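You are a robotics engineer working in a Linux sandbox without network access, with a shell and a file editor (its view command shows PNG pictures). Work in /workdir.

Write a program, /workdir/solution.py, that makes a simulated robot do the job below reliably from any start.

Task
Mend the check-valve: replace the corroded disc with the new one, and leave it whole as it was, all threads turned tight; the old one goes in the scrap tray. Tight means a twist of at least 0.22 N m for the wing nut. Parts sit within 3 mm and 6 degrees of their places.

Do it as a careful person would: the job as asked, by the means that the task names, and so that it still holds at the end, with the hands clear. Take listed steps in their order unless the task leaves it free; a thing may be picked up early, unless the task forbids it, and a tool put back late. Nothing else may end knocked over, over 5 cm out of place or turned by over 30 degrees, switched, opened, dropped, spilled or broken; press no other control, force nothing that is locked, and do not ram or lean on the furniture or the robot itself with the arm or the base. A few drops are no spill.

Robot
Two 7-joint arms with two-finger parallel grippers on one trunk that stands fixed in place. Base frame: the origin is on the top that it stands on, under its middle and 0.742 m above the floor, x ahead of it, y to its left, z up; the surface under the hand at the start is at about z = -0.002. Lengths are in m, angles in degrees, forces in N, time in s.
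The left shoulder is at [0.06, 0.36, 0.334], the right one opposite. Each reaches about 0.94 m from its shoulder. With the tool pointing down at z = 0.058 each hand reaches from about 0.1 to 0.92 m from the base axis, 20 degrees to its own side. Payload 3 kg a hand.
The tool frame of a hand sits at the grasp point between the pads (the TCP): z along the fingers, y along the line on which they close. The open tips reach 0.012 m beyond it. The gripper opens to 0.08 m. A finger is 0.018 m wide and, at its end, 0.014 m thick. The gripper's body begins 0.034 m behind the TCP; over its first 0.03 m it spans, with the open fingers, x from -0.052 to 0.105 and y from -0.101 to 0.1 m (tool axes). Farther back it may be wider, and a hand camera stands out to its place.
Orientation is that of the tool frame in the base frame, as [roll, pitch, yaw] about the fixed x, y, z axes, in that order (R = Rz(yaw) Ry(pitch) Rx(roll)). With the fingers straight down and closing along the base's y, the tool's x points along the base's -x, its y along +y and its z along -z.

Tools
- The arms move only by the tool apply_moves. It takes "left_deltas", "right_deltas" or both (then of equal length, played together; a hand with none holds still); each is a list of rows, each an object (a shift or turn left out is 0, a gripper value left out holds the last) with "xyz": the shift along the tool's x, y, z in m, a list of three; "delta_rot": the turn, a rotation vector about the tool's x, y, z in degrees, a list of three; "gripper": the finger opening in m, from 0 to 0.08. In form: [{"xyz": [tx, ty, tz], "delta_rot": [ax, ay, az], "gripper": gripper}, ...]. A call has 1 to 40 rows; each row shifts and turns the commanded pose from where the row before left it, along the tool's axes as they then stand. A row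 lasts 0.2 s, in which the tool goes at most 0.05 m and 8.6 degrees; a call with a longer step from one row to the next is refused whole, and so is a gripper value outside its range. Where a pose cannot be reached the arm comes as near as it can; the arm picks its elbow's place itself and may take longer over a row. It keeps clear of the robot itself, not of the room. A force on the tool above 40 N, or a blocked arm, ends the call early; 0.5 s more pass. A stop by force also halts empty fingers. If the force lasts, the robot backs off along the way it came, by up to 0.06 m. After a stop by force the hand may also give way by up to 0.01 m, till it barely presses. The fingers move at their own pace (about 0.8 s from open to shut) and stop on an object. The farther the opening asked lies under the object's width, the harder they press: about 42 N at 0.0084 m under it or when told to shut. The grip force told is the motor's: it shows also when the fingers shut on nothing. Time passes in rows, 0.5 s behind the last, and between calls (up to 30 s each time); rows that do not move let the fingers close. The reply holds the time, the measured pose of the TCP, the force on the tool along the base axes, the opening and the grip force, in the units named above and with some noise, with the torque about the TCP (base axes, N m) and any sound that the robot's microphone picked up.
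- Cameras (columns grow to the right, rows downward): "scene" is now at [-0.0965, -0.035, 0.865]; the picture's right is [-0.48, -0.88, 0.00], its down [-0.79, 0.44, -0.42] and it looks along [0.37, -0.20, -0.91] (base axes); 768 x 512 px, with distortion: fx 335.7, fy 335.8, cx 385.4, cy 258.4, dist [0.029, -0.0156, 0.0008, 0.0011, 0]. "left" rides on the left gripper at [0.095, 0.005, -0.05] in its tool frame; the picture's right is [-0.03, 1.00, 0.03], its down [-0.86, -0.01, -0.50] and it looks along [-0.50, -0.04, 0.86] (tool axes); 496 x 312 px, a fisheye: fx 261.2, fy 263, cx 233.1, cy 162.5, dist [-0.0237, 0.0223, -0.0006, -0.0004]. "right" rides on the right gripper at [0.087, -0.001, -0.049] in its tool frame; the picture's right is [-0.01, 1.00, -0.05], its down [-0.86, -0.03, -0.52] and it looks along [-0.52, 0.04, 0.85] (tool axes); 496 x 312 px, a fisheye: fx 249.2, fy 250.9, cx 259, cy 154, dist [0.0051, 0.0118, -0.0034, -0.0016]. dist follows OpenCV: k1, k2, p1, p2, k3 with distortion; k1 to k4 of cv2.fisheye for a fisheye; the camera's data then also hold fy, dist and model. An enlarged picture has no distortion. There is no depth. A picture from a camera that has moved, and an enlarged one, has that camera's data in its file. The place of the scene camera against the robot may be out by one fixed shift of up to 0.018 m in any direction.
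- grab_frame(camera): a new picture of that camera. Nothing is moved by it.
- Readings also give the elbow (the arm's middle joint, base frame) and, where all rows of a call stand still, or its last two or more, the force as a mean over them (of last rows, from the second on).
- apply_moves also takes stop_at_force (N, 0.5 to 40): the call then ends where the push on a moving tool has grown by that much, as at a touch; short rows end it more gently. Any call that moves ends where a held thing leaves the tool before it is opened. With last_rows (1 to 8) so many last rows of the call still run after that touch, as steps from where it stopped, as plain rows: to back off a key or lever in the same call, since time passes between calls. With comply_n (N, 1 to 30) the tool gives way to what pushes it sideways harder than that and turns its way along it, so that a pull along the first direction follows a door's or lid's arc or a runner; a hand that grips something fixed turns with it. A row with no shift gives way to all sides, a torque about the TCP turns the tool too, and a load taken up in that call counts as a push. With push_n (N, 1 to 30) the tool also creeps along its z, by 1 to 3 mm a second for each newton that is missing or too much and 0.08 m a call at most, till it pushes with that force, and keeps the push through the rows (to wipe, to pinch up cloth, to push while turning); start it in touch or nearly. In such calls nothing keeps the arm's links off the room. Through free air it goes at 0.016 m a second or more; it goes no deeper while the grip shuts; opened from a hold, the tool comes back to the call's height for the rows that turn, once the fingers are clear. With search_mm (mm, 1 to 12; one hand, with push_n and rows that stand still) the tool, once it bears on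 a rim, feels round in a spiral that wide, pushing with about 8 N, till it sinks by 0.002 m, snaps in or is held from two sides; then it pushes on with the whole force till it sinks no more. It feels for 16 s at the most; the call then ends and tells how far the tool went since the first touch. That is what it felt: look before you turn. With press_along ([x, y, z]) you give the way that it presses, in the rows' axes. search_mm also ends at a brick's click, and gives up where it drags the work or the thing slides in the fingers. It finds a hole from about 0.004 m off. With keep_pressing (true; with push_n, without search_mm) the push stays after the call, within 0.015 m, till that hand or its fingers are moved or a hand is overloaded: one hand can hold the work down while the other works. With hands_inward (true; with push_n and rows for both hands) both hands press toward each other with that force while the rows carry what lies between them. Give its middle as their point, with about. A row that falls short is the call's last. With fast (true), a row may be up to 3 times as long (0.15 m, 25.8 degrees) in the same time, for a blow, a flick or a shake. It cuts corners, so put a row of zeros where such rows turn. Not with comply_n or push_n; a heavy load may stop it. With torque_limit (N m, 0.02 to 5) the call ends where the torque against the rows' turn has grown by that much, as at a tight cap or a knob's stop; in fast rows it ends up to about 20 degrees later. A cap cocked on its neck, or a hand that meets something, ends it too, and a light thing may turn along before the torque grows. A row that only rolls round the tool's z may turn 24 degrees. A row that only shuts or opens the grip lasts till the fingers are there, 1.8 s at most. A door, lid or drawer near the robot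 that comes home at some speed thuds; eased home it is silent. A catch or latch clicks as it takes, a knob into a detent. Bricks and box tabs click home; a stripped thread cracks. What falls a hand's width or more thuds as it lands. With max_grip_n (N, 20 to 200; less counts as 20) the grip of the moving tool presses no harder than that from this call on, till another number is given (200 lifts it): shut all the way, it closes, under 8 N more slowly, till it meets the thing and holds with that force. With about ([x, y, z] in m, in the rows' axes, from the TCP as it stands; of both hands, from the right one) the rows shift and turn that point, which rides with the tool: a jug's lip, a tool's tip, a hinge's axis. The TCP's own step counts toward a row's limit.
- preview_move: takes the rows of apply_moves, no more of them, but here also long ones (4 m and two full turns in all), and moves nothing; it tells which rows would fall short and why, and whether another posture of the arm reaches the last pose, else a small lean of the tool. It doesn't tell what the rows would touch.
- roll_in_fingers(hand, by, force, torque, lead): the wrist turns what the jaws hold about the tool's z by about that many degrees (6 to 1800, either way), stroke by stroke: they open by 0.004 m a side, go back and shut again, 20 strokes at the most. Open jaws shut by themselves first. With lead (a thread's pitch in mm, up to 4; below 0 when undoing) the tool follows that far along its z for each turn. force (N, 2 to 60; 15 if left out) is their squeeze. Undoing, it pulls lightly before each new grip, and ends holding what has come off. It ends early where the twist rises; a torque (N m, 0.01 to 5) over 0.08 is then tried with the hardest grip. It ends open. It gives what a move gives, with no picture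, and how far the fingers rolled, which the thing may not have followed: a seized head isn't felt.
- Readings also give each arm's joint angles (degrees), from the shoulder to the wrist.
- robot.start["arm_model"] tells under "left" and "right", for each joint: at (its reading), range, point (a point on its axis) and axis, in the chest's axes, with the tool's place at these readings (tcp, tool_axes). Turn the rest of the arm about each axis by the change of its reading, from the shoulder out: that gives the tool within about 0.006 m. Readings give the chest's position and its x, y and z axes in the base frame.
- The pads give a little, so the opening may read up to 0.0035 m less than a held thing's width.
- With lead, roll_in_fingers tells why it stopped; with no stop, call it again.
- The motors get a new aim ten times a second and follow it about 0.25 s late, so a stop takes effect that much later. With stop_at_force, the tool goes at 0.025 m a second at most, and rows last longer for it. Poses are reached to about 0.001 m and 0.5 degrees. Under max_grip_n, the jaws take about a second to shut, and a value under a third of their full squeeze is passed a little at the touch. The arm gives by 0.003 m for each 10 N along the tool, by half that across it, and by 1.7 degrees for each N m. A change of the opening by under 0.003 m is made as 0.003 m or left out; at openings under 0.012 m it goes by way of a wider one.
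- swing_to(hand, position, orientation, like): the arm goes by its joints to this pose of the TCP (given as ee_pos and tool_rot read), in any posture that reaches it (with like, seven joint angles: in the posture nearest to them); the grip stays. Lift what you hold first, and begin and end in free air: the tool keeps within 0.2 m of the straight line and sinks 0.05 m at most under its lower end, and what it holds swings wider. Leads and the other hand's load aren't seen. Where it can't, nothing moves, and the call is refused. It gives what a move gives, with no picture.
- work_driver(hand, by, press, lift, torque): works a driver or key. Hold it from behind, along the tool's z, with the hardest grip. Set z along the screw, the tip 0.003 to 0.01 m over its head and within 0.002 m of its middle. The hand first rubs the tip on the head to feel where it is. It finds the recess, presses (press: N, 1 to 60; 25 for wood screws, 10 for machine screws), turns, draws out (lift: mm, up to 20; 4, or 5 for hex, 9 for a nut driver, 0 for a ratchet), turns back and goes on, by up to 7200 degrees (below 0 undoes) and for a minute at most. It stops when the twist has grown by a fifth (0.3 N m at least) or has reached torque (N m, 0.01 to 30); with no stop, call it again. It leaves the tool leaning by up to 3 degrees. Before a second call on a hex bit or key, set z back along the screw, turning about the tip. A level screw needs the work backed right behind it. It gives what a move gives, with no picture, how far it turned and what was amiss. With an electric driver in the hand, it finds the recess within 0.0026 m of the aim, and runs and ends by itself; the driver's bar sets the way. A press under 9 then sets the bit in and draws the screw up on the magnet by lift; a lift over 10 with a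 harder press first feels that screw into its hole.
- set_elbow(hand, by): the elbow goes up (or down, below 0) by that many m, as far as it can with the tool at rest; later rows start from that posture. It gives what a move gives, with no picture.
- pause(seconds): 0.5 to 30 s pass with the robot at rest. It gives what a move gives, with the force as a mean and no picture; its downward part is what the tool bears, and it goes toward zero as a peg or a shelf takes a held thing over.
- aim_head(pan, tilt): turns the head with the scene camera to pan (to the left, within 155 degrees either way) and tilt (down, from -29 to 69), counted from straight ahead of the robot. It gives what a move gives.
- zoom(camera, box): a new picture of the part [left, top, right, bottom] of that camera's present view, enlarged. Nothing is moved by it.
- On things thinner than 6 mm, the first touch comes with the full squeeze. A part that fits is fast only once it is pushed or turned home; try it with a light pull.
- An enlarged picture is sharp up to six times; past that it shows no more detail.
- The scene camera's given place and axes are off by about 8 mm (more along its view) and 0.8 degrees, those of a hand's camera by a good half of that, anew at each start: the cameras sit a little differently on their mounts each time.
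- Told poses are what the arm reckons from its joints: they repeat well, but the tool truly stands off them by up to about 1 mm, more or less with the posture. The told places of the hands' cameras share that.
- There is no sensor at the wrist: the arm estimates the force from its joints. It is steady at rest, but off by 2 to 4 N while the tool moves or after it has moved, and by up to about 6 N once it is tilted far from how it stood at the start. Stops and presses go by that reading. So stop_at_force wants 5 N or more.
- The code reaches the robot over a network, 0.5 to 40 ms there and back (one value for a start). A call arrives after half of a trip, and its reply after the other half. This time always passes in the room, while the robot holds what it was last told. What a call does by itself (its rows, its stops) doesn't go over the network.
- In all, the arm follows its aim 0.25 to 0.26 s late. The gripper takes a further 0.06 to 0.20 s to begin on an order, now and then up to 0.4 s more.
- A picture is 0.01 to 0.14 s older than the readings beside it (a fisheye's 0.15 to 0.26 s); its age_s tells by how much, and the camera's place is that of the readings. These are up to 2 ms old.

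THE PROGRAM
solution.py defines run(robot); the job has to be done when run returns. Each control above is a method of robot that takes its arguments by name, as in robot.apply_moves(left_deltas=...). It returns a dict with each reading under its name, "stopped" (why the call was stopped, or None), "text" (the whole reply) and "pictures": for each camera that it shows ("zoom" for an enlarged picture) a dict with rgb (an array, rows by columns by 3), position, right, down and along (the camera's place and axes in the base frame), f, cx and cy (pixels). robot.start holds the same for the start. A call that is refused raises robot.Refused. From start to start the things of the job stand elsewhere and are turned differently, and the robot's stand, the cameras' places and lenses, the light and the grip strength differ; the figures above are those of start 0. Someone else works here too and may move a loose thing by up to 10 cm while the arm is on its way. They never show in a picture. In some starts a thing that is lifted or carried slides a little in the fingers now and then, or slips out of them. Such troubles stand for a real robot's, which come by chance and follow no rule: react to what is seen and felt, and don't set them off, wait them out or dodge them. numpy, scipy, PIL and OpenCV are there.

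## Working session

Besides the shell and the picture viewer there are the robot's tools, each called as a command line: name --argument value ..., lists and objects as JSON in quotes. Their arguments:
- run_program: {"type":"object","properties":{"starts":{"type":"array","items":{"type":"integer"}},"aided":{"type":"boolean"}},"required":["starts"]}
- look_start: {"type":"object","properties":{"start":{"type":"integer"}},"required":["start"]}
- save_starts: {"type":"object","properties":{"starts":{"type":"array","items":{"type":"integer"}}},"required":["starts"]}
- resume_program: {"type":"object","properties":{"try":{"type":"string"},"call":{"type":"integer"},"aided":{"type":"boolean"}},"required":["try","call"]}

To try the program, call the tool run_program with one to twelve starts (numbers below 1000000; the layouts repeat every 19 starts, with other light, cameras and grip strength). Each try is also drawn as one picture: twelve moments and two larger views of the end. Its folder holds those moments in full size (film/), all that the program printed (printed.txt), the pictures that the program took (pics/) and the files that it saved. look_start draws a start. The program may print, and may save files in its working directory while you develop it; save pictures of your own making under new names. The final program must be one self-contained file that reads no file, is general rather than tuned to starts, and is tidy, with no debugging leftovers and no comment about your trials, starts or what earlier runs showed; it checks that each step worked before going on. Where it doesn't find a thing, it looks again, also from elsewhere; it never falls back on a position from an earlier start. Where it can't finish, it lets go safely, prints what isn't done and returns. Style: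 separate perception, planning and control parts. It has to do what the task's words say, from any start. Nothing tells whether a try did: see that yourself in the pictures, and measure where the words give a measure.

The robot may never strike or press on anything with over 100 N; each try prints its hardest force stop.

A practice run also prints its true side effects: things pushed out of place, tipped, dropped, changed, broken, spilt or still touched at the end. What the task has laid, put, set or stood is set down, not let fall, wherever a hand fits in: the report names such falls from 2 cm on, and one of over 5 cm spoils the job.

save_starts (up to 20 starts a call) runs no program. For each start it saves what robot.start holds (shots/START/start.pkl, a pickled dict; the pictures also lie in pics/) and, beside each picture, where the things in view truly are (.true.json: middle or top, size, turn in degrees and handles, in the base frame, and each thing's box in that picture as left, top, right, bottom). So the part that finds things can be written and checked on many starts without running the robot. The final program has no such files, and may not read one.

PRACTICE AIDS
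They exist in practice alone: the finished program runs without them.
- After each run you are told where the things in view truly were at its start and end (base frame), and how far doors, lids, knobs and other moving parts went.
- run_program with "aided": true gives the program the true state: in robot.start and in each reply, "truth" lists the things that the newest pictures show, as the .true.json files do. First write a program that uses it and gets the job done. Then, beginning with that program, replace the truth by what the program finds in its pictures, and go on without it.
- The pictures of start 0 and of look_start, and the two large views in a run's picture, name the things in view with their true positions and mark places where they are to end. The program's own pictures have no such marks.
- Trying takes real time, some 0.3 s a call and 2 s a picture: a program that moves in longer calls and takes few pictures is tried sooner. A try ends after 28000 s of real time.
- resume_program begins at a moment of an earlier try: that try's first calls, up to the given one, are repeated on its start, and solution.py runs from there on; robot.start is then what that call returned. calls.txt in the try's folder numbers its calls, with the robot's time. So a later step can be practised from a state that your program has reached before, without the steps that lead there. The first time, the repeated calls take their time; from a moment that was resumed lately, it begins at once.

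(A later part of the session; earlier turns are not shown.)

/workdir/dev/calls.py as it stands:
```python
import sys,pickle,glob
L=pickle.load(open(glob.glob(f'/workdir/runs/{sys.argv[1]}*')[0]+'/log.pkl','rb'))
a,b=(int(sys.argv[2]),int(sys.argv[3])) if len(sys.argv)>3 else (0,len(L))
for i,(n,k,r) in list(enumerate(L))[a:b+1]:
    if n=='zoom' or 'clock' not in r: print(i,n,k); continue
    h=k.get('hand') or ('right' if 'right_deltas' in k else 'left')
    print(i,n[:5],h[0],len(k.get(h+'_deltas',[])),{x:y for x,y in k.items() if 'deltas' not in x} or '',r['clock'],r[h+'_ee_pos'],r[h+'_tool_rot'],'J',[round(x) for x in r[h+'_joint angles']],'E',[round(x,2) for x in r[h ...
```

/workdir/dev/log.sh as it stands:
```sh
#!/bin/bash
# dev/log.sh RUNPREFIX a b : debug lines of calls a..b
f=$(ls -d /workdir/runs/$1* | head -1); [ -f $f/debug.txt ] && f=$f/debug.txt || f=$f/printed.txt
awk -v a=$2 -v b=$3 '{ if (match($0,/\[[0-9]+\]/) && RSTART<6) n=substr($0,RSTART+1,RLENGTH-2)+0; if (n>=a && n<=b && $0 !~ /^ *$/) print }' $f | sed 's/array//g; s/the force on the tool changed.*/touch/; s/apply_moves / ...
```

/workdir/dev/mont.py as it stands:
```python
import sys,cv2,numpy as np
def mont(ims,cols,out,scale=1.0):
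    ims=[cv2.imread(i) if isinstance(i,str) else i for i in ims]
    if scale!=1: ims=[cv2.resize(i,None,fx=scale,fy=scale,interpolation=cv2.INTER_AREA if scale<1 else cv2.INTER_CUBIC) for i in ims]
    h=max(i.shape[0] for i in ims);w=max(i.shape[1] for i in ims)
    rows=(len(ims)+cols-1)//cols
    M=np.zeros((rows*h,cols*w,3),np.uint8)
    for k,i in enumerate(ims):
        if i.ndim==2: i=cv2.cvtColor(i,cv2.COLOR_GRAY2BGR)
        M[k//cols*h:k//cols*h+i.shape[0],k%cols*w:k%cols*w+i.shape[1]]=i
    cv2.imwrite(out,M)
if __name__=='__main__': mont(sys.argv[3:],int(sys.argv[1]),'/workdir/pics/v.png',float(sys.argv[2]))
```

```bash
cd /workdir && python3 dev/calls.py 028_start9 241 251 | grep -v zoom | cut -c1-230; dev/log.sh 028_start9 243 244 400;  python3 dev/calls.py 028_start9 322 332 | grep -v zoom | cut -c1-150; python3 dev/mont.py 4 0.6 runs/028_start9/ov{076,077,105,106}.jpg
```

```text
241 apply l 16  635.3 [0.2895, -0.0661, 0.0664] [-179.8, 32.1, -14.3] J [22, 33, 33, 122, 3, 55, -142] E [0.26, 0.23, 0.56] F [-1.2, 0.8, 0.3] T 0.29 w 0.0483 
243 apply l 14 {'stop_at_force': 10} 638.8 [0.2882, -0.0661, 0.0109] [-179.8, 32.1, -14.3] J [26, 41, 29, 120, 1, 49, -142] E [0.28, 0.21, 0.53] F [-1.3, -0.1, -0.1] T 0.16 w 0.0483 
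244 apply l 2  639.8 [0.2886, -0.0659, 0.0139] [-179.7, 32.3, -14.2] J [25, 40, 30, 120, 1, 50, -142] E [0.28, 0.21, 0.53] F [-2.2, -0.2, -0.5] T 0.15 w 0.0255 stopped in row 1 (left hand): the force on the tool passed its limit a
245 apply l 8  641.9 [0.2882, -0.0657, 0.0637] [-179.7, 32.2, -14.2] J [23, 34, 33, 122, 3, 54, -142] E [0.26, 0.23, 0.56] F [-1.5, -0.6, -0.5] T -0.01 w 0.0255 
246 apply l 7  645.5 [0.2888, -0.0662, 0.0661] [179.9, 31.8, -14.9] J [23, 33, 33, 122, 3, 54, -142] E [0.26, 0.23, 0.56] F [-1.2, 0.1, -0.1] T 0.07 w 0.0483 
248 apply l 13  650.6 [0.2785, -0.0761, 0.0356] [179.9, 9.9, -48.4] J [32, 30, 28, 131, -22, 34, -151] E [0.23, 0.21, 0.57] F [-0.4, 0.3, -0.7] T 0.15 w 0.0483 
250 apply l 9 {'stop_at_force': 10} 653.1 [0.2789, -0.0764, 0.0057] [179.9, 9.9, -48.9] J [34, 35, 25, 129, -25, 31, -149] E [0.24, 0.19, 0.55] F [-1.4, -0.7, -0.3] T 0.16 w 0.0483 
251 apply l 2  654.7 [0.2789, -0.0764, 0.0058] [179.9, 9.9, -48.9] J [34, 35, 25, 129, -25, 31, -149] E [0.24, 0.19, 0.55] F [-1.4, -0.7, -0.3] T 0.16 w 0.0329 
 [244] stops so far: 1, the hardest at 40 N stopped in row 1 (left hand): the force on the tool passed its limit at 40 N (the readings are from after the stop); is now the measured one
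[244] 640s MISHAP the left arm was stopped: stopped in row 1 (left hand): the force on the tool passed its limit at 40 N (the readings are from after the stop); the commanded pose is now the measured one
[244] 640s == free_hand left
322 apply l 39  839.0 [0.2407, -0.0654, 0.0313] [-179.7, 10.1, -176.4] J [60, 24, 3, 141, -45, 15, 110] E [0.16, 0.18, 0.59] F [-0.5, 0.5, 0.1] T 0.19
324 apply l 7 {'stop_at_force': 10} 841.1 [0.2387, -0.0631, 0.0062] [179.8, 9.8, -177.9] J [70, 28, -5, 141, -40, 10, 107] E [0.14, 0.16, 0.57] F [-0.
325 apply l 2  842.2 [0.2387, -0.0632, 0.0062] [179.8, 9.8, -177.9] J [70, 28, -5, 141, -40, 10, 107] E [0.14, 0.16, 0.57] F [-0.1, -0.2, 0.4] T 0.25 
326 apply l 5  843.7 [0.2393, -0.0632, 0.0315] [179.8, 9.8, -177.9] J [67, 23, -3, 142, -38, 13, 104] E [0.14, 0.18, 0.59] F [-1.0, -0.7, -0.3] T 0.07
328 apply l 8  847.0 [0.2381, -0.0631, 0.0922] [179.8, 9.8, -177.9] J [63, 13, 4, 146, -29, 21, 96] E [0.12, 0.22, 0.62] F [-1.0, -0.4, -1.0] T 0.01 w
330 apply l 8  849.9 [0.2382, -0.0636, 0.0328] [179.9, 9.8, -177.9] J [67, 23, -2, 142, -38, 14, 104] E [0.14, 0.18, 0.59] F [0.1, 0.6, -0.4] T 0.09 w
332 apply l 37 {'stop_at_force': 6} 854.4 [0.2376, -0.0635, 0.0064] [179.9, 9.8, -177.9] J [72, 28, -7, 141, -38, 10, 105] E [0.14, 0.15, 0.57] F [0.7
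```

View /workdir/pics/v.png

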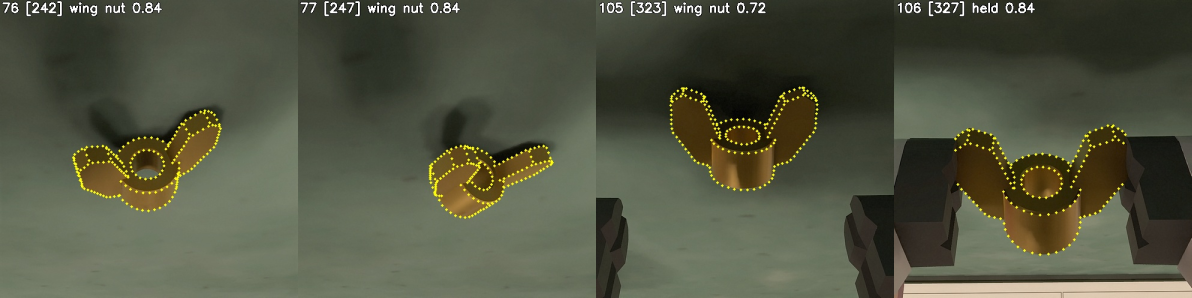

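```bash
cd /workdir; ls; wc -l src/*.py; cat src/a_geometry.py src/b_models.py
```

```text
dev
pics
runs
shots
solution.py
src
start0
tab.py
  215 src/a_geometry.py
  138 src/b_models.py
  246 src/c_vision.py
  208 src/d_finding.py
  330 src/e_planning.py
  148 src/f_control.py
  420 src/g_job.py
 1705 total
"""Replaces the corroded disc of a bilge check-valve and closes the valve again."""
import functools
import itertools
from collections import namedtuple

import cv2
import numpy as np
from scipy import ndimage
from scipy.spatial import ConvexHull
from scipy.spatial.transform import Rotation

MM = 0.001
X, Y, Z = np.eye(3)


# ---------------------------------------------------------------------------
# Geometry
# ---------------------------------------------------------------------------

def first(results):
    """The first of the results that is anything, or None."""
    return next(filter(None, results), None)


def unit(v):
    return v / (np.linalg.norm(v, axis=-1, keepdims=True) + 1e-12)


def wrap(angle, period=360.0):
    """The angle brought within half a period of zero."""
    return (angle + period / 2) % period - period / 2


def heading(v):
    return float(np.degrees(np.arctan2(v[1], v[0])))


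def angle_between(a, b):
    return float(np.degrees(np.arccos(np.clip(unit(a) @ unit(b), -1, 1))))


def flat_distance(a, b):
    return float(np.hypot(a[0] - b[0], a[1] - b[1]))


class Pose:
    """A frame: origin p and axes R (as columns)."""

    def __init__(self, p=(0, 0, 0), R=np.eye(3)):
        self.p, self.R = np.array(p, float), np.array(R, float)

    def __matmul__(self, other):
        return Pose(self.p + self.R @ other.p, self.R @ other.R)

    def __call__(self, points):
        return np.asarray(points, float) @ self.R.T + self.p

    def inverse(self):
        return Pose(-self.R.T @ self.p, self.R.T)

    def shifted(self, by):
        return Pose(self.p + by, self.R)

    def turned(self, rotvec):
        """Turned about its own origin by a rotation vector in outer axes, in degrees."""
        return Pose(self.p, turn(rotvec).R @ self.R)

    def rotvec_to(self, other):
        return Rotation.from_matrix(self.R.T @ other.R).as_rotvec(degrees=True)

    def near(self, other, distance, angle):
        return np.linalg.norm(self.p - other.p) < distance and np.linalg.norm(self.rotvec_to(other)) < angle

    def towards(self, other, share):
        return (self @ turn(share * self.rotvec_to(other))).shifted(share * (other.p - self.p))

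    @property
    def yaw(self):
        return heading(self.R[:, 0])

    @property
    def tilt(self):
        return angle_between(self.R[:, 2], Z)


def turn(rotvec):
    return Pose(R=cv2.Rodrigues(np.radians(np.array(rotvec, float)))[0])


def standing(place, yaw):
    return Pose(place) @ turn([0, 0, yaw])


def ring(radius, z, x=0.0, y=0.0, corners=32):
    a = np.arange(corners) * 2 * np.pi / corners
    return np.c_[x + radius * np.cos(a), y + radius * np.sin(a), np.full(corners, z)]


def lathe(*profile, **where):
    """Corner points of a convex solid of revolution, from (radius, z) pairs."""
    return np.vstack([ring(radius, z, **where) for radius, z in profile])


def block(xs, ys, zs):
    return np.array(list(itertools.product(xs, ys, zs)), float)


def slab(outline, half_width):
    """Corner points of a plate along y, from the (x, z) pairs of its outline."""
    return np.array([(x, y, z) for x, z in outline for y in (-half_width, half_width)], float)


class Shape:
    """A union of convex solids, with points along the edges that a picture may show.

    marks are closed lines drawn on faces, given as (points, normal of the face).
    """

    def __init__(self, solids, marks=(), scale=MM, spacing=2.5 * MM):
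        self.solids = [np.asarray(s) * scale for s in solids]
        self.corners = np.vstack(self.solids)
        self.middle = (self.corners.min(0) + self.corners.max(0)) / 2
        self.radius = np.linalg.norm(self.corners - self.middle, axis=1).max()
        hulls = [ConvexHull(s) for s in self.solids]
        self.volume = sum(h.volume for h in hulls)
        self.planes = [np.unique(h.equations.round(7), axis=0) for h in hulls]
        edges = []
        for hull in hulls:
            normals = hull.equations[:, :3]
            for i, k in itertools.product(range(len(normals)), range(3)):
                j = hull.neighbors[i, k]
                if j > i and normals[i] @ normals[j] < 0.9999:
                    edges.append((*hull.points[np.delete(hull.simplices[i], k)], normals[i], normals[j]))
        solid_edges = len(edges)
        for line, normal in marks:
            edges += [(a * scale, b * scale, normal, normal) for a, b in zip(line, np.roll(line, 1, 0))]
        a, b, left, right = (np.array(e) for e in zip(*edges))
        counts = np.maximum(1, np.round(np.linalg.norm(b - a, axis=1) / spacing)).astype(int)
        edge = np.repeat(np.arange(len(a)), counts)
        share = np.concatenate([(np.arange(n) + 0.5) / n for n in counts])
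        points = a[edge] + share[:, None] * (b - a)[edge]
        outer = self.distance(points) > -0.1 * MM
        edge, self.points = edge[outer], points[outer]
        self.tangents, self.left, self.right = unit(b - a)[edge], left[edge], right[edge]
        self.lengths = (np.linalg.norm(b - a, axis=1) / counts)[edge]
        self.sharp = (np.sum(self.left * self.right, 1) < 0.85) | (edge >= solid_edges)

    def distance(self, points):
        """A lower bound of the points' distance from the shape; negative inside."""
        return np.min([(points @ p[:, :3].T + p[:, 3]).max(1) for p in self.planes], axis=0)

    def hides(self, points, eye):
        """Which of the points the shape hides from the eye."""
        hidden = np.zeros(len(points), bool)
        for planes in self.planes:
            room = -(planes[:, :3] @ eye + planes[:, 3] + 0.15 * MM)
            rate = (points - eye) @ planes[:, :3].T + 1e-12
            share = room / rate
            enter = np.where(rate < 0, share, 0).max(1, initial=0)
            hidden |= enter < np.where(rate > 0, share, 1).min(1, initial=1)
        return hidden

    def edges_seen_from(self, eye):
        """Indices of the visible edge points, and which of them lie on an outline."""
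        left, right = (np.sum(normals * (eye - self.points), 1) > 0 for normals in (self.left, self.right))
        seen = np.flatnonzero((left != right) | (left & self.sharp))
        seen = seen[~self.hides(self.points[seen], eye)]
        return seen, (left != right)[seen]


class Thing:
    """A shape at a place in the base frame, enlarged by size."""

    def __init__(self, shape, pose, size=1.0):
        self.shape, self.pose, self.size = shape, pose, size

    def at(self, pose):
        return Thing(self.shape, pose, self.size)

    def placed(self, points):
        return self.pose(np.asarray(points) * self.size)

    def local(self, points):
        return (np.asarray(points) - self.pose.p) @ self.pose.R / self.size

    @property
    def middle(self):
        return self.placed(self.shape.middle)

    @property
    def radius(self):
        return self.shape.radius * self.size

    @property
    def foot(self):
        return self.placed(self.shape.corners)[:, 2].min()

    def distance(self, points):
        return self.shape.distance(self.local(np.atleast_2d(points))) * self.size

    def hides(self, points, eye):
        near = np.linalg.norm(np.cross(unit(points - eye), self.middle - eye), axis=1) < self.radius
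        if near.any():
            near[near] = self.shape.hides(self.local(points[near]), self.local(eye))
        return near

    def comes_near(self, points, margin):
        points = points[np.linalg.norm(points - self.middle, axis=1) < self.radius + margin]
        return len(points) > 0 and self.distance(points).min() < margin

    def touches(self, other, margin):
        if np.linalg.norm(self.middle - other.middle) > self.radius + other.radius + margin:
            return False
        return (other.comes_near(self.placed(self.shape.points), margin)
                or self.comes_near(other.placed(other.shape.points), margin))
from a_geometry import *
# ---------------------------------------------------------------------------
# Models. Lengths are in mm at size 1; each origin is the middle of the foot.
# ---------------------------------------------------------------------------

STUD_X = 56.3
DISC_SEAT, BONNET_SEAT, NUT_SEAT = 27.6, 68.4, 80.7
THREAD_LENGTH = 8.2
PITCH = 1.25 * MM
FINGER_TIP = 12 * MM
TRAY_HEIGHT, TRAY_FLOOR = 30 * MM, 4 * MM
LEAFLET_WIDTH = 430 * MM


def lozenge(low, high):
    ends = [lathe((12.5, low), (12.5, high), x=x) for x in (-STUD_X, STUD_X)]
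    return np.vstack([lathe((35, low), (35, high))] + ends)


def pipe(radius, start, end):
    return lathe((radius, start), (radius, end))[:, ::-1] + [0, 0, 33.9]


def bonnet_solids(z):
    return [lathe((23.5, z), (25, z + 6.5)), lozenge(z + 6.1, z + 12.1),
            lathe((14.5, z + 12.1), (14.5, z + 41), (11.6, z + 43.9))]


def wing(side):
    outline = [(6, 2.2), (11.7, 3.9), (17.5, 12.8), (17.5, 20.4), (14.6, 22.4), (9.7, 20.4), (5.7, 10.3)]
    return slab([(side * x, z) for x, z in outline], 2.2)


def tray_shape(length, width):
    x, y, wall, height = length / 2, width / 2, 5 * MM, (0, TRAY_HEIGHT)
    walls = [block((s * x, s * (x - wall)), (-y, y), height) for s in (-1, 1)]
    walls += [block((-x, x), (s * y, s * (y - wall)), height) for s in (-1, 1)]
    return Shape(walls + [block((-x, x), (-y, y), (0, TRAY_FLOOR))], scale=1, spacing=8 * MM)


def leaflet_shape(width):
    """A card tent whose near foot runs along y."""
    corners = [(x, y, z) for x, z in ((0, 0), (0.1, 0.28), (0.2, 0)) for y in (-width / 2, width / 2)]
    return Shape([corners], scale=1, spacing=0.02)


BODY_SOLIDS = [block((-80.7, 80.7), (-48.6, 48.6), (0, 6.5)), lathe((34.6, 7.5), (34.6, 67.4)),
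               lozenge(66.4, 73.9), pipe(17.5, -86.5, 86.5), pipe(32.7, 85.6, 94.1), pipe(32.7, -94.1, -85.6)]
BODY_SOLIDS += [lathe((3.9, 73.9), (3.9, 90.9), (2.1, 95.2), x=x, corners=16) for x in (-STUD_X, STUD_X)]
BODY = Shape(BODY_SOLIDS, [(ring(25.8, 74.4), Z), (ring(34, 74.4), Z)], spacing=4 * MM)
CLOSED_VALVE = Shape(BODY_SOLIDS + bonnet_solids(BONNET_SEAT)[1:], spacing=4 * MM)
BONNET = Shape(bonnet_solids(0), [(ring(4.8, 12.1, x=x, corners=16), Z) for x in (-STUD_X, STUD_X)])
NUT = Shape([lathe((8.25, 0.2), (8.25, 10.3)), wing(-1), wing(1)], [(ring(4.3, 10.3, corners=20), Z)],
            spacing=1.3 * MM)
DISC = Shape([lathe((15.5, 0), (21, 13.4)), lathe((23.2, 13.2), (23.2, 18.1), (21.9, 19.8)),
              lathe((6.75, 19), (6.75, 66), (3.9, 71.8), corners=20)], spacing=2 * MM)

FINGER = Shape([block((-9.5, 9.5), (0, 14.5), (-6, 12)),
                np.vstack([block((-9.5, 9.5), (8, 15), [-5]), block((-10.5, 10.5), (12, 27), (-20, -36))])],
               spacing=5 * MM)
PALM = Shape([np.vstack([block((-20, 20), (-101, 101), [-34]), block((-31, 31), (-103, 103), (-95, -135))]),
              block((-53, -20), (-18, 18), (-42, -85)), slab([(95, -45), (115, -71), (95, -88), (74, -61)], 16),
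              slab([(28, -88), (82, -66), (88, -80), (28, -102)], 7),
              lathe((46, -100), (62, -165), (62, -295), corners=12)], spacing=12 * MM)
WRIST = Shape([lathe((60, -75), (95, -30), (95, 75), corners=12)], spacing=30 * MM)
SHOULDER = Shape([np.vstack([lathe((70, 150), (85, 700), corners=12), ring(85, 600, x=-20, corners=12)]
                            + [lathe((72, 270), (72, 410), y=y, corners=12) for y in (-75, 75)])], spacing=40 * MM)
ARM_BASE = Shape([lathe((85, 0), (85, 700), corners=12)], spacing=40 * MM)
MAST = Shape([lathe((50, 0), (50, 900), corners=12)], spacing=40 * MM)


def fingers(tool, opening):
    return [Thing(FINGER, tool @ turn(angle * Z) @ Pose(opening / 2 * Y)) for angle in (0, 180)]


def whole_hand(tool, opening):
    return fingers(tool, opening) + [Thing(PALM, tool)]


# grip: height of the grasp; width: the part's width there; handles: heights at which it can be taken anyhow
Kind = namedtuple("Kind", "shape colour grip width handles")
WING_NUT = Kind(NUT, "brass", 14.0, 16.5, [15, 5])
VALVE_BONNET = Kind(BONNET, "red", 32.0, 29.0, [34, 4])
NEW_DISC = Kind(DISC, "brass", 65.0, 13.5, [40, 56, 15])
OLD_DISC = NEW_DISC._replace(colour="green")


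class Part(Thing):
    """A loose part of the valve; seat is its pose in the whole valve, and lost tells that pose is outdated."""

    def __init__(self, name, kind, valve, seat):
        self.name, self.kind, self.lost = name, kind, False
        self.seat = valve.pose @ Pose(np.array(seat) * MM * valve.size)
        self.grip = kind.grip * MM * valve.size * Z
        self.width = kind.width * MM * valve.size
        self.opening = self.width + 16 * MM
        super().__init__(kind.shape, self.seat, valve.size)

    def found_at(self, pose):
        """Takes the pose, or its like half a turn away where that is nearer to the last known one."""
        pose = min(pose, pose @ turn(180 * Z), key=lambda like: np.linalg.norm(like.rotvec_to(self.pose)))
        self.pose, self.lost = standing(pose.p, pose.yaw) if pose.tilt < 3 else pose, False

    @property
    def upright(self):
        return self.pose.tilt < 6

    @property
    def over_seat(self):
        """The height over its seat, or infinity where it is not in line with it."""
        in_line = self.upright and not self.lost and flat_distance(self.pose.p, self.seat.p) < 3 * MM
        return self.pose.p[2] - self.seat.p[2] if in_line else np.inf

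    @property
    def seated(self):
        return self.over_seat < 2.5 * MM

    @property
    def on_stud(self):
        return self.kind is WING_NUT and self.over_seat < 15 * MM


class World:
    """What is known about the bench."""

    def __init__(self, parked_arms):
        self.valve = self.leaflet = self.tray = self.map = None
        self.parts = []
        self.stands = [Thing(MAST, Pose())] + [Thing(shape, pose) for pose in parked_arms
                                               for shape in (ARM_BASE, SHOULDER)]

    @property
    def table(self):
        return self.valve.pose.p[2] if self.valve else 0.0

    def things(self, *without):
        known = [self.valve, self.leaflet, self.tray] + [p for p in self.parts if not p.lost] + self.stands
        return [t for t in known if t is not None and t not in without]
```

```bash
cd /workdir; cat src/e_planning.py
```

```text
from d_finding import *
# ---------------------------------------------------------------------------
# Planning: reach, clearance, routes, viewpoints and grasps
# ---------------------------------------------------------------------------

SHUT, AJAR, WIDE = 0.0, 0.03, 0.08
LOW, HIGH = 0.1, 0.36
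BERTH = 15 * MM
CAMERA_SLANT = 30
NEAR_SIGHTS = [(0.19, 30), (0.2, 0), (0.22, 45)]
FAR_SIGHTS = [(0.33, 0), (0.33, 30)]

# gap: kept by the hand's body; wary: of unknown things too; bent, stretched: shoulder to wrist
Leeway = namedtuple("Leeway", "gap wary bent stretched")
LEEWAYS = [Leeway(12 * MM, True, 0.23, 0.69), Leeway(5 * MM, True, 0.213, 0.703),
           Leeway(5 * MM, False, 0.213, 0.703), Leeway(1 * MM, False, 0.18, 0.714)]
# hold: the part's pose in the tool's frame
Load = namedtuple("Load", "part hold")
Grasp = namedtuple("Grasp", "tool opening")


def leeways_for(part):
    """Standing a part up takes all the lean that the hand can have near the bench."""
    return LEEWAYS if part.upright else LEEWAYS[1:]


def down(yaw, lean=0.0):
    """Tool axes with the fingers down, x towards yaw, and the camera's side raised by lean."""
    return (turn([0, 0, yaw]) @ turn([180, 0, 0]) @ turn([0, lean, 0])).R


def line(start, goal, step=0.04):
    count = int(max(np.linalg.norm(goal.p - start.p) / step, np.linalg.norm(start.rotvec_to(goal)) / 8.4)) + 1
    return [start.towards(goal, (i + 1) / count) for i in range(count)]


def path(corners, step=0.045):
    return [pose for start, goal in zip(corners, corners[1:]) for pose in line(start, goal, step)]


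def roll(start, angle, step=23.0):
    count = int(abs(angle) / step) + 1
    return [start @ turn(angle * (i + 1) / count * Z) for i in range(count)]


class Reach:
    """An arm's kinematics with its elbow up. The spin is the last joint's turn about the tool's z."""

    def __init__(self, model, chest):
        points, axes, z = chest(model["point"]), np.array(model["axis"]), np.array(model["tool_axes"][2])
        self.shoulder, elbow, wrist = points[[1, 3, 4]]
        self.upper, self.fore = np.linalg.norm(elbow - self.shoulder), np.linalg.norm(wrist - elbow)
        self.swing_sense = np.sign(axes[0][2])
        self.crook = abs(wrap(angle_between(axes[4], wrist - elbow), 180))
        hand = chest(model["tcp"]) - wrist
        self.length, self.offset = hand @ z, np.linalg.norm(np.cross(hand, z))
        spins = np.sign(axes[6] @ z) * np.array(model["range"][6])
        self.middle_spin, self.most_spin = spins.mean(), np.ptp(spins) / 2

    def posture(self, tool):
        """The elbow, the wrist, and the way from the wrist out to the tool's axis."""
        z = tool.R[:, 2]
        forearm = unit((tool.p - self.length * z - self.shoulder) * [1, 1, 0])
        outward = unit(forearm - (forearm @ z) * z)
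        for _ in range(4):
            out = unit(forearm - (forearm @ z) * z + max(0.3 - forearm @ outward, 0) * outward)
            wrist = tool.p - self.length * z - self.offset * out
            span, along = np.linalg.norm(wrist - self.shoulder), unit(wrist - self.shoulder)
            up = unit(Z - along[2] * along)
            near = np.clip((self.upper ** 2 - self.fore ** 2 + span ** 2) / (2 * span), -self.upper, self.upper)
            rise = np.sqrt(self.upper ** 2 - near ** 2)
            dip = np.arctan2(rise, span - near) + np.radians(self.crook)
            forearm = np.cos(dip) * along - np.sin(dip) * up
        return self.shoulder + near * along + rise * up, wrist, out

    def spin(self, tool):
        """The spin, counted from the middle of its range."""
        return wrap(-heading(-self.posture(tool)[2] @ tool.R) - self.middle_spin)

    def reaches(self, tool, leeway):
        elbow, wrist, out = self.posture(tool)
        outward = unit((wrist - self.shoulder) * [1, 1, 0])
        nearest = wrist if wrist[2] > self.shoulder[2] else [*wrist[:2], self.shoulder[2]]
        return (np.linalg.norm(nearest - self.shoulder) > leeway.bent
                and np.linalg.norm(wrist - self.shoulder) < leeway.stretched
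                and out @ unit(wrist - elbow) > -0.05 and abs(out @ np.cross(Z, outward)) < 0.6
                and abs(self.spin(tool)) < self.most_spin - 12)

    def raised(self, tool, height):
        """The tool at that height, drawn in as far as the arm's length asks."""
        longest = max(np.linalg.norm(self.posture(tool)[1] - self.shoulder) + 3 * MM, LEEWAYS[0].stretched)
        tool = tool.shifted((height - tool.p[2]) * Z)
        while np.linalg.norm(self.posture(tool)[1] - self.shoulder) > longest:
            tool = tool.shifted(5 * MM * unit((self.shoulder - tool.p) * [1, 1, 0]))
        return tool

    def arc(self, start, goal):
        """Poses round the shoulder from start to goal, with the spin kept within its range."""
        spins = [self.spin(start), self.spin(goal)]
        first, last = (pose @ turn(-spin * Z) for pose, spin in zip((start, goal), spins))
        ends = np.array([[heading(pose.p - self.shoulder), flat_distance(pose.p, self.shoulder), pose.p[2], spin]
                         for pose, spin in zip((start, goal), spins)])

        def at(share):
            bearing, radius, z, spin = ends[0] + share * (ends[1] - ends[0])
            place = standing([*self.shoulder[:2], z], bearing)(radius * X)
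            return Pose(place, (first.towards(last, share) @ turn(spin * Z)).R)

        marks = [at(share) for share in np.linspace(0, 1, 5)]
        count = int(4 * max(max(np.linalg.norm(b.p - a.p) / 0.04, np.linalg.norm(a.rotvec_to(b)) / 8)
                            for a, b in zip(marks, marks[1:]))) + 1
        return [at((i + 1) / count) for i in range(count)]


class Planner:
    """Chooses poses and routes for one arm."""

    def __init__(self, world, reach):
        self.world, self.reach = world, reach
        self.own = [t for t in world.stands if t.shape is SHOULDER and flat_distance(t.pose.p, reach.shoulder) < 0.1]
        self.berth = BERTH

    def bulk(self, tool):
        return [Thing(PALM, tool), Thing(WRIST, Pose(self.reach.posture(tool)[1]))]

    def clear(self, things, gap, wary, without=()):
        for thing in things:
            points = thing.placed(thing.shape.points)
            low = self.world.map.clearance(points) if wary and self.world.map else thing.foot - self.world.table
            if low < gap or any(thing.touches(other, gap) for other in self.world.things(*without, *self.own)):
                return False
        return True

    def allows(self, tool, opening, leeway, finger_gap=0.3 * MM, without=()):
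        """Whether the arm reaches the pose and the hand has room there."""
        if not self.reach.reaches(tool, leeway):
            return False
        return (self.clear(self.bulk(tool), leeway.gap, leeway.wary, without)
                and self.clear(fingers(tool, opening), finger_gap, leeway.wary, without))

    def passes(self, tool, opening, load, gap, wary):
        things = whole_hand(tool, opening) + ([load.part.at(tool @ load.hold)] if load else [])
        return self.clear(things, gap, wary, self.world.stands + ([load.part] if load else []))

    def above(self, tool, opening, load=None):
        """The lowest pose straight above the given one that is in free air."""
        for rise in np.arange(0.025, 0.15, 0.005):
            if self.passes(tool.shifted(rise * Z), opening, load, 12 * MM, False):
                break
        return tool.shifted(rise * Z)

    def route(self, start, goal, opening, load=None):
        """Up, across at the lowest clear height, and down."""
        lowest = self.world.table + LOW * (flat_distance(start.p, goal.p) > 0.02)
        for height in np.arange(max(start.p[2], goal.p[2], lowest), 1.0, 0.02):
            over_start, over_goal = (self.reach.raised(pose, height) for pose in (start, goal))
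            across = [over_start, *map(self.off_stands, self.reach.arc(over_start, over_goal)[:-1]), over_goal]
            if height > HIGH or all(self.passes(tool, opening, load, 10 * MM, True) for tool in path(across, 0.015)):
                corners = [start, over_start, *across, over_goal, goal]
                corners = [start, *map(self.off_stands, path(corners)[:-1]), goal]
                return path(corners)

    def off_stands(self, tool):
        """The pose moved aside from the robot's own parts until hand and wrist give them a berth."""
        for stand in self.world.stands:
            while stand not in self.own and any(thing.touches(stand, self.berth) for thing in self.bulk(tool)):
                tool = tool.shifted(5 * MM * unit((tool.p - stand.pose.p) * [1, 1, 0]))
        return tool

    def viewpoints(self, camera, point, sights):
        """Tool poses that aim the camera at the point; a sight is a distance and a slant from straight down."""
        eye = camera.mount @ camera.error
        aims = [(down(yaw, CAMERA_SLANT - slant), eye(distance * Z))
                for distance, slant in sights for yaw in range(0, 360, 15)]
        poses = [Pose(point - axes @ aim, axes) for axes, aim in aims]
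        return [tool for tool in poses if self.allows(tool, AJAR, LEEWAYS[0]._replace(gap=0.025), 0.02)]

    def lookouts(self, camera, place, radius, count):
        """Viewpoints that between them show the most of the bench within radius of the place."""
        cells = place + np.vstack([ring(share * radius, 0.01, corners=16) for share in np.linspace(0.15, 1, 6)])
        sights = []
        for point, sight in itertools.product(place + ring(radius / 2, 0, corners=4), FAR_SIGHTS):
            for tool in self.viewpoints(camera, point, [sight]):
                eye, blinds = tool @ camera.mount, self.world.things() + fingers(tool, AJAR)
                hidden = np.any([thing.hides(cells, eye.p) for thing in blinds], axis=0)
                sights.append((tool, eye.p, ~hidden & (unit(cells - eye.p) @ eye.R[:, 2] > 0.82)))
        need = np.ones(len(cells))
        for _ in range(count):
            if sights:
                tool, eye, seen = max(sights, key=lambda sight: sight[2] @ need)
                need[seen] *= 0.1
                sights = [sight for sight in sights if np.linalg.norm(sight[1] - eye) > 0.08]
                yield tool

    def grasps(self, part):
        """Grasps that hold an upright part by its round middle, the plainest first."""
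        place, outward = part.pose(part.grip), heading(part.pose.p - self.reach.shoulder)
        if part.kind is WING_NUT:
            poses = [Pose(place, down(part.pose.yaw + yaw)) for yaw in (0, 180)]
        else:
            poses = [Pose(place, down(part.pose.yaw + yaw)) for yaw in range(0, 360, 15)]
            poses += [Pose(place, down(outward + yaw + aside, lean))
                      for yaw in (0, 180) for aside in (0, -20, 20) for lean in (-12, 12, 22, 30, 36, 42)]
        poses.sort(key=lambda tool: 8 * (180 - tool.tilt) + abs(self.reach.spin(tool)))
        return [Grasp(tool, part.opening) for tool in poses if part.upright]

    def stroke(self, nut, way):
        """The grasp and the angle of a stroke that ends a quarter turn past the middle spin; way 1 tightens."""
        grasp = min(self.grasps(nut), key=lambda grasp: abs(way * self.reach.spin(grasp.tool) + 60))
        return grasp, way * 90 - self.reach.spin(grasp.tool)

    def can_turn(self, nut, leeway):
        grasp, angle = self.stroke(nut, 1)
        return all(self.allows(tool, nut.opening, leeway, without=[nut])
                   for tool in roll(grasp.tool @ turn(angle * Z), -180))

    def placing(self, part, hold, opening, targets, leeway):
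        """The first of the target poses to which the tool can bring the part that it holds so."""
        for target in targets:
            if self.allows(target.shifted(3 * MM * Z) @ hold.inverse(), opening, leeway, without=[part]):
                return target
        return None

    def admits(self, part, grasp, leeway):
        """Whether the hand can come straight down to the grasp."""
        tool, opening = grasp
        way = (thing for rise in range(0, 70, 10) for thing in whole_hand(tool.shifted(rise * MM * Z), opening))
        return self.allows(tool, opening, leeway, without=[part]) and self.clear(way, 0, False, self.world.stands)

    def transfer(self, part, grasps, targets, leeway):
        """The first of the grasps with which the part can be both taken and brought to one of the targets."""
        return first(grasp for grasp in grasps if self.admits(part, grasp, leeway)
                     and self.placing(part, grasp.tool.inverse() @ part.pose, grasp.opening, targets, leeway))


def between_pads(part, hold, depths=(-6 * MM, FINGER_TIP), half_width=9 * MM):
    """The middle and the width of what lies between the pads of a part so posed in the tool's frame."""
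    x, y, z = part.at(hold).placed(part.shape.points).T
    y = y[(np.abs(x) < half_width) & (z > depths[0]) & (z < depths[1])]
    return ((y.min() + y.max()) / 2, np.ptp(y)) if len(y) else (0.0, 0.0)


def settled_hold(part, tool, width):
    """The part's pose in the tool's frame once the pads, now width apart, have turned and centred it."""
    holds = [tool.turned(yaw * Z).inverse() @ part.pose for yaw in sorted(range(-48, 49, 3), key=abs)]
    hold = min(holds, key=lambda hold: max(abs(between_pads(part, hold)[1] - width), 3 * MM))
    return hold.shifted(-between_pads(part, hold)[0] * Y)


def pinch(part, tool, play):
    """The grasp at about that pose with that play on each side, or None where the pads would find no hold."""
    hold = tool.inverse() @ part.pose
    middle, widest = between_pads(part, hold, (-6 * MM, FINGER_TIP + 1 * MM), 11 * MM)
    held, inner = between_pads(part, hold)[1], between_pads(part, hold, (-6 * MM, FINGER_TIP - 4 * MM))[1]
    if inner < 4 * MM or held - inner > 3 * MM or widest + 2 * play > WIDE:
        return None
    return Grasp(tool @ Pose(middle * Y), max(widest + 2 * play, 13 * MM))


def makeshift_grasps(part):
    """Grasps for a part that has fallen over or is hemmed in; the first ones serve best to stand it up."""
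    fallen, floor = part.pose.tilt > 30, part.foot + 1 * MM
    top = heading(part.pose.R[:, 2 if fallen else 0])
    ranked = []
    leans = (-32, -27, -20, -10, 0, 15, 30, 40, 47, 54)
    for yaw, lean, bank in itertools.product(range(0, 360, 15), leans, (0, -12, 12, -24, 24)):
        axes = down(top + yaw, lean) @ turn(bank * X).R
        tips = min(finger.foot for finger in fingers(Pose(R=axes), part.opening))
        righting = 55 - lean if abs(wrap(yaw)) < 90 else 35 + lean
        cost = 4 * abs(wrap(yaw, 180)) - righting if fallen else abs(lean) + 0.3 * abs(wrap(yaw, 90))
        for (rank, handle), rise, play in itertools.product(enumerate(part.kind.handles), (0, 4, 10, 20), (7, 3)):
            place = part.placed(handle * MM * Z)
            tool = Pose([*place[:2], max(place[2], floor - tips) + rise * MM], axes)
            ranked.append((cost + 3 * abs(bank) + 20 * rank + 3 * rise - 4 * play, pinch(part, tool, play * MM)))
    return [grasp for _, grasp in sorted(ranked, key=lambda pair: pair[0]) if grasp]


def most_varied(poses, count, present):
    """That many of the poses, each as unlike those before it as can be."""
    def unlike(a, b):
        return np.linalg.norm(a.rotvec_to(b)) + 2 * abs(a.tilt - b.tilt) + 500 * abs(a.p[2] - b.p[2])

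    chosen = [present]
    for _ in range(min(count, len(poses))):
        chosen.append(max(poses, key=lambda pose: min(unlike(pose, other) for other in chosen)))
    return chosen[1:]


def with_turns(poses, step):
    """Each of the poses at every turn about the vertical, the smallest turns first."""
    return [pose.turned(yaw * Z) for pose in poses for yaw in sorted(range(-180, 180, step), key=abs)]


def seat_targets(world, part):
    if part.kind is VALVE_BONNET:
        return [part.seat]
    return with_turns([standing(part.seat.p, part.pose.yaw)], 15)


def tray_targets(world, part):
    tray = world.tray
    room = np.maximum(tray.shape.corners.max(0) - 0.046, 0)
    places = sorted(block((0, -room[0], room[0]), (0, -room[1], room[1]), [TRAY_FLOOR]), key=np.linalg.norm)
    return with_turns([standing(tray.placed(place), part.pose.yaw) for place in places], 15)


def free_spots(world, part):
    """Spots for a part that is laid aside: near by, with room all round, and handy for both arms."""
    cells = world.map.cells
    room = np.min([world.map.room] + [thing.distance(cells) for thing in world.things(part)], axis=0) - part.radius
    headroom = np.min([thing.distance(cells) for thing in world.things() if thing.radius > 0.2], axis=0)
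    spans = np.array([np.linalg.norm(cells - t.pose.p, axis=1) for t in world.stands if t.shape is ARM_BASE])
    cost = np.linalg.norm(cells - part.pose.p, axis=1) + 0.3 * (room < 0.025)
    cost += 0.2 * np.any((spans < 0.35) | (spans > 0.75), axis=0)
    cost -= 2 * (np.minimum(room, 0.07) + np.minimum(headroom, 0.18))
    spots = []
    for cell in cells[room > 8 * MM][np.argsort(cost[room > 8 * MM])]:
        if len(spots) < 25 and all(flat_distance(cell, spot) > 0.035 for spot in spots):
            spots.append(cell)
    return spots


def bench_targets(world, part):
    """Poses on free spots: upright, or else with less tilt than now, from which the part falls onto its foot."""
    spots, tilt = free_spots(world, part), part.pose.tilt
    axis, targets = unit(np.cross(Z, part.pose.R[:, 2])), []
    for rest in [rest for rest in (0, 10, 18, 24, 30, 36, 45) if rest < tilt] + [tilt]:
        pose = Pose(R=part.pose.R).turned((rest - tilt) * axis)
        targets += [pose.shifted(spot - part.at(pose).foot * Z) for spot in spots]
    return with_turns(targets, 45)
```

```bash
cd /workdir; cat src/f_control.py
```

```text
from e_planning import *
# ---------------------------------------------------------------------------
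# Control: one arm with its hand and camera
# ---------------------------------------------------------------------------

MOST_ROWS = 40
PARK_BEARING = {"left": 0, "right": -115}
PARK_RADIUS = {"left": 0.45, "right": 0.54}


class Mishap(Exception):
    """A step went wrong; another try may mend it."""


class NoGrasp(Mishap):
    """No hand can take the part as it lies."""


class Arm:
    def __init__(self, robot, side, planner):
        self.robot, self.side, self.planner, self.reply = robot, side, planner, robot.start
        self.bias = np.zeros(3)
        self.aim = self.pose
        self.camera = Camera(robot.start["pictures"][side], self.pose)
        self.load = None

    def reading(self, name):
        return np.array(self.reply[f"{self.side}_{name}"])

    @property
    def pose(self):
        axes = Rotation.from_euler("xyz", self.reading("tool_rot"), degrees=True).as_matrix()
        return Pose(self.reading("ee_pos") + self.bias, axes)

    @property
    def width(self):
        return float(self.reading("gripper_width"))

    @property
    def grips(self):
        return self.reading("grip_force") > 5 and self.width > 2 * MM

    def play(self, steps, opening=None, **options):
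        """Runs steps, each a tool pose or a finger opening, one to a row. Gives why it was stopped, or None."""
        rows = []
        for step in steps:
            if isinstance(step, Pose):
                rows.append({"xyz": self.aim.inverse()(step.p).round(6).tolist(),
                             "delta_rot": self.aim.rotvec_to(step).round(4).tolist()})
                self.aim = step
            else:
                rows.append({"gripper": float(step)})
        if opening is not None:
            rows[0]["gripper"] = float(opening)
        for first in range(0, len(rows), MOST_ROWS):
            self.reply = self.robot.apply_moves(**{f"{self.side}_deltas": rows[first:first + MOST_ROWS]}, **options)
            if self.reply["stopped"]:
                self.aim = self.pose
                break
        self.track_load()
        return self.reply["stopped"]

    def track_load(self):
        if self.load:
            part = self.load.part
            part.pose = self.pose @ self.load.hold
            if self.width < 2 * MM:
                part.lost, self.load = True, None
                raise Mishap(f"the {part.name} left the fingers")

    def move(self, steps, opening=None, **options):
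        """Like play, for steps that nothing should stop."""
        stopped = self.play(steps, opening, **options)
        if stopped:
            raise Mishap(f"the {self.side} arm was stopped: {stopped}")

    def arrive(self, steps, opening=None, **options):
        """Runs steps that end in free air, comes to rest there, and checks that the arm has kept up."""
        goal = steps[-1]
        self.move(steps + [goal] * 2, opening, **options)
        if not self.pose.near(goal, 1.5 * MM, 1):
            self.aim = self.pose
        if not self.pose.near(goal, 8 * MM, 4):
            raise Mishap(f"the {self.side} arm fell short of its goal")

    def travel(self, goal, opening=None):
        """Goes through free air to the goal; after a route that failed, the next gives the other arm more room."""
        self.raise_elbow()
        route = self.planner.route(self.aim, goal, max(self.width, opening or 0), self.load)
        try:
            self.arrive(route, opening)
        finally:
            self.planner.berth = min(self.planner.berth + BERTH, 0.08) if "meet" in self.reply["text"] else BERTH

    def raise_elbow(self):
        sag = self.planner.reach.posture(self.pose)[0][2] - self.reading("elbow")[2]
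        if sag > 0.03:
            self.reply = self.robot.set_elbow(hand=self.side, by=float(sag))

    def lower(self, goal, slack):
        """Goes down until something is touched, at most slack below the goal. Gives the height left over it."""
        near, lowest = goal.shifted(3 * MM * Z), goal.shifted(-slack * Z)
        steps = [goal.shifted((self.aim.p[2] - goal.p[2]) * Z)]
        steps += line(steps[0], near, 3 * MM) + line(near, lowest, 1 * MM)
        while self.play(steps, stop_at_force=6) and self.pose.p[2] > near.p[2]:
            if self.pose.p[2] > steps[0].p[2] - 1 * MM:
                break
            steps = line(self.aim, lowest, 1 * MM)
        return self.pose.p[2] - goal.p[2]

    def feel_in(self, goal):
        """Feels round with a light push until the load sinks in. Gives the height left over the goal."""
        self.play([self.aim] * 2, push_n=8, search_mm=4, press_along=(-Z @ self.aim.R).round(4).tolist())
        self.aim = self.pose
        return self.pose.p[2] - goal.p[2]

    def rise(self):
        """Goes straight up into free air, unless the hand is high over everything."""
        if self.aim.p[2] < self.planner.world.table + 2 * LOW:
            self.arrive(line(self.aim, self.planner.above(self.aim, self.width, self.load), 10 * MM))

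    def release(self):
        """Opens the fingers and takes them out of the way."""
        self.load = None
        if self.reading("grip_force") > 5:
            self.move([np.clip(self.width + 16 * MM, AJAR, WIDE), self.aim])
        self.rise()

    def swing(self, bearing, radius=0.45):
        """Swings high over the bench to a plain posture that points to the bearing."""
        reach = self.planner.reach
        place = standing([*reach.shoulder[:2], HIGH + 0.04], bearing)(radius * X)
        self.reply = self.robot.swing_to(
            hand=self.side, position=place.tolist(), orientation=[180, 0, float(wrap(bearing + 180))],
            like=[float(reach.swing_sense * bearing), -20, 0, 130, 0, 70, 0])
        self.aim = self.pose

    def park(self):
        self.travel(self.planner.reach.raised(self.pose, HIGH + 0.02))
        self.swing(PARK_BEARING[self.side], PARK_RADIUS[self.side])

    def look(self, point, radius):
        """An enlarged picture of a ball round the point."""
        box = self.camera.box_round(point, radius, self.pose)
        picture = self.robot.zoom(camera=self.side, box=box)["pictures"]["zoom"]
        view = View(picture, self.camera, fingers(self.pose, self.width))
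        view.told = view.told.shifted(self.bias)
        return view
```

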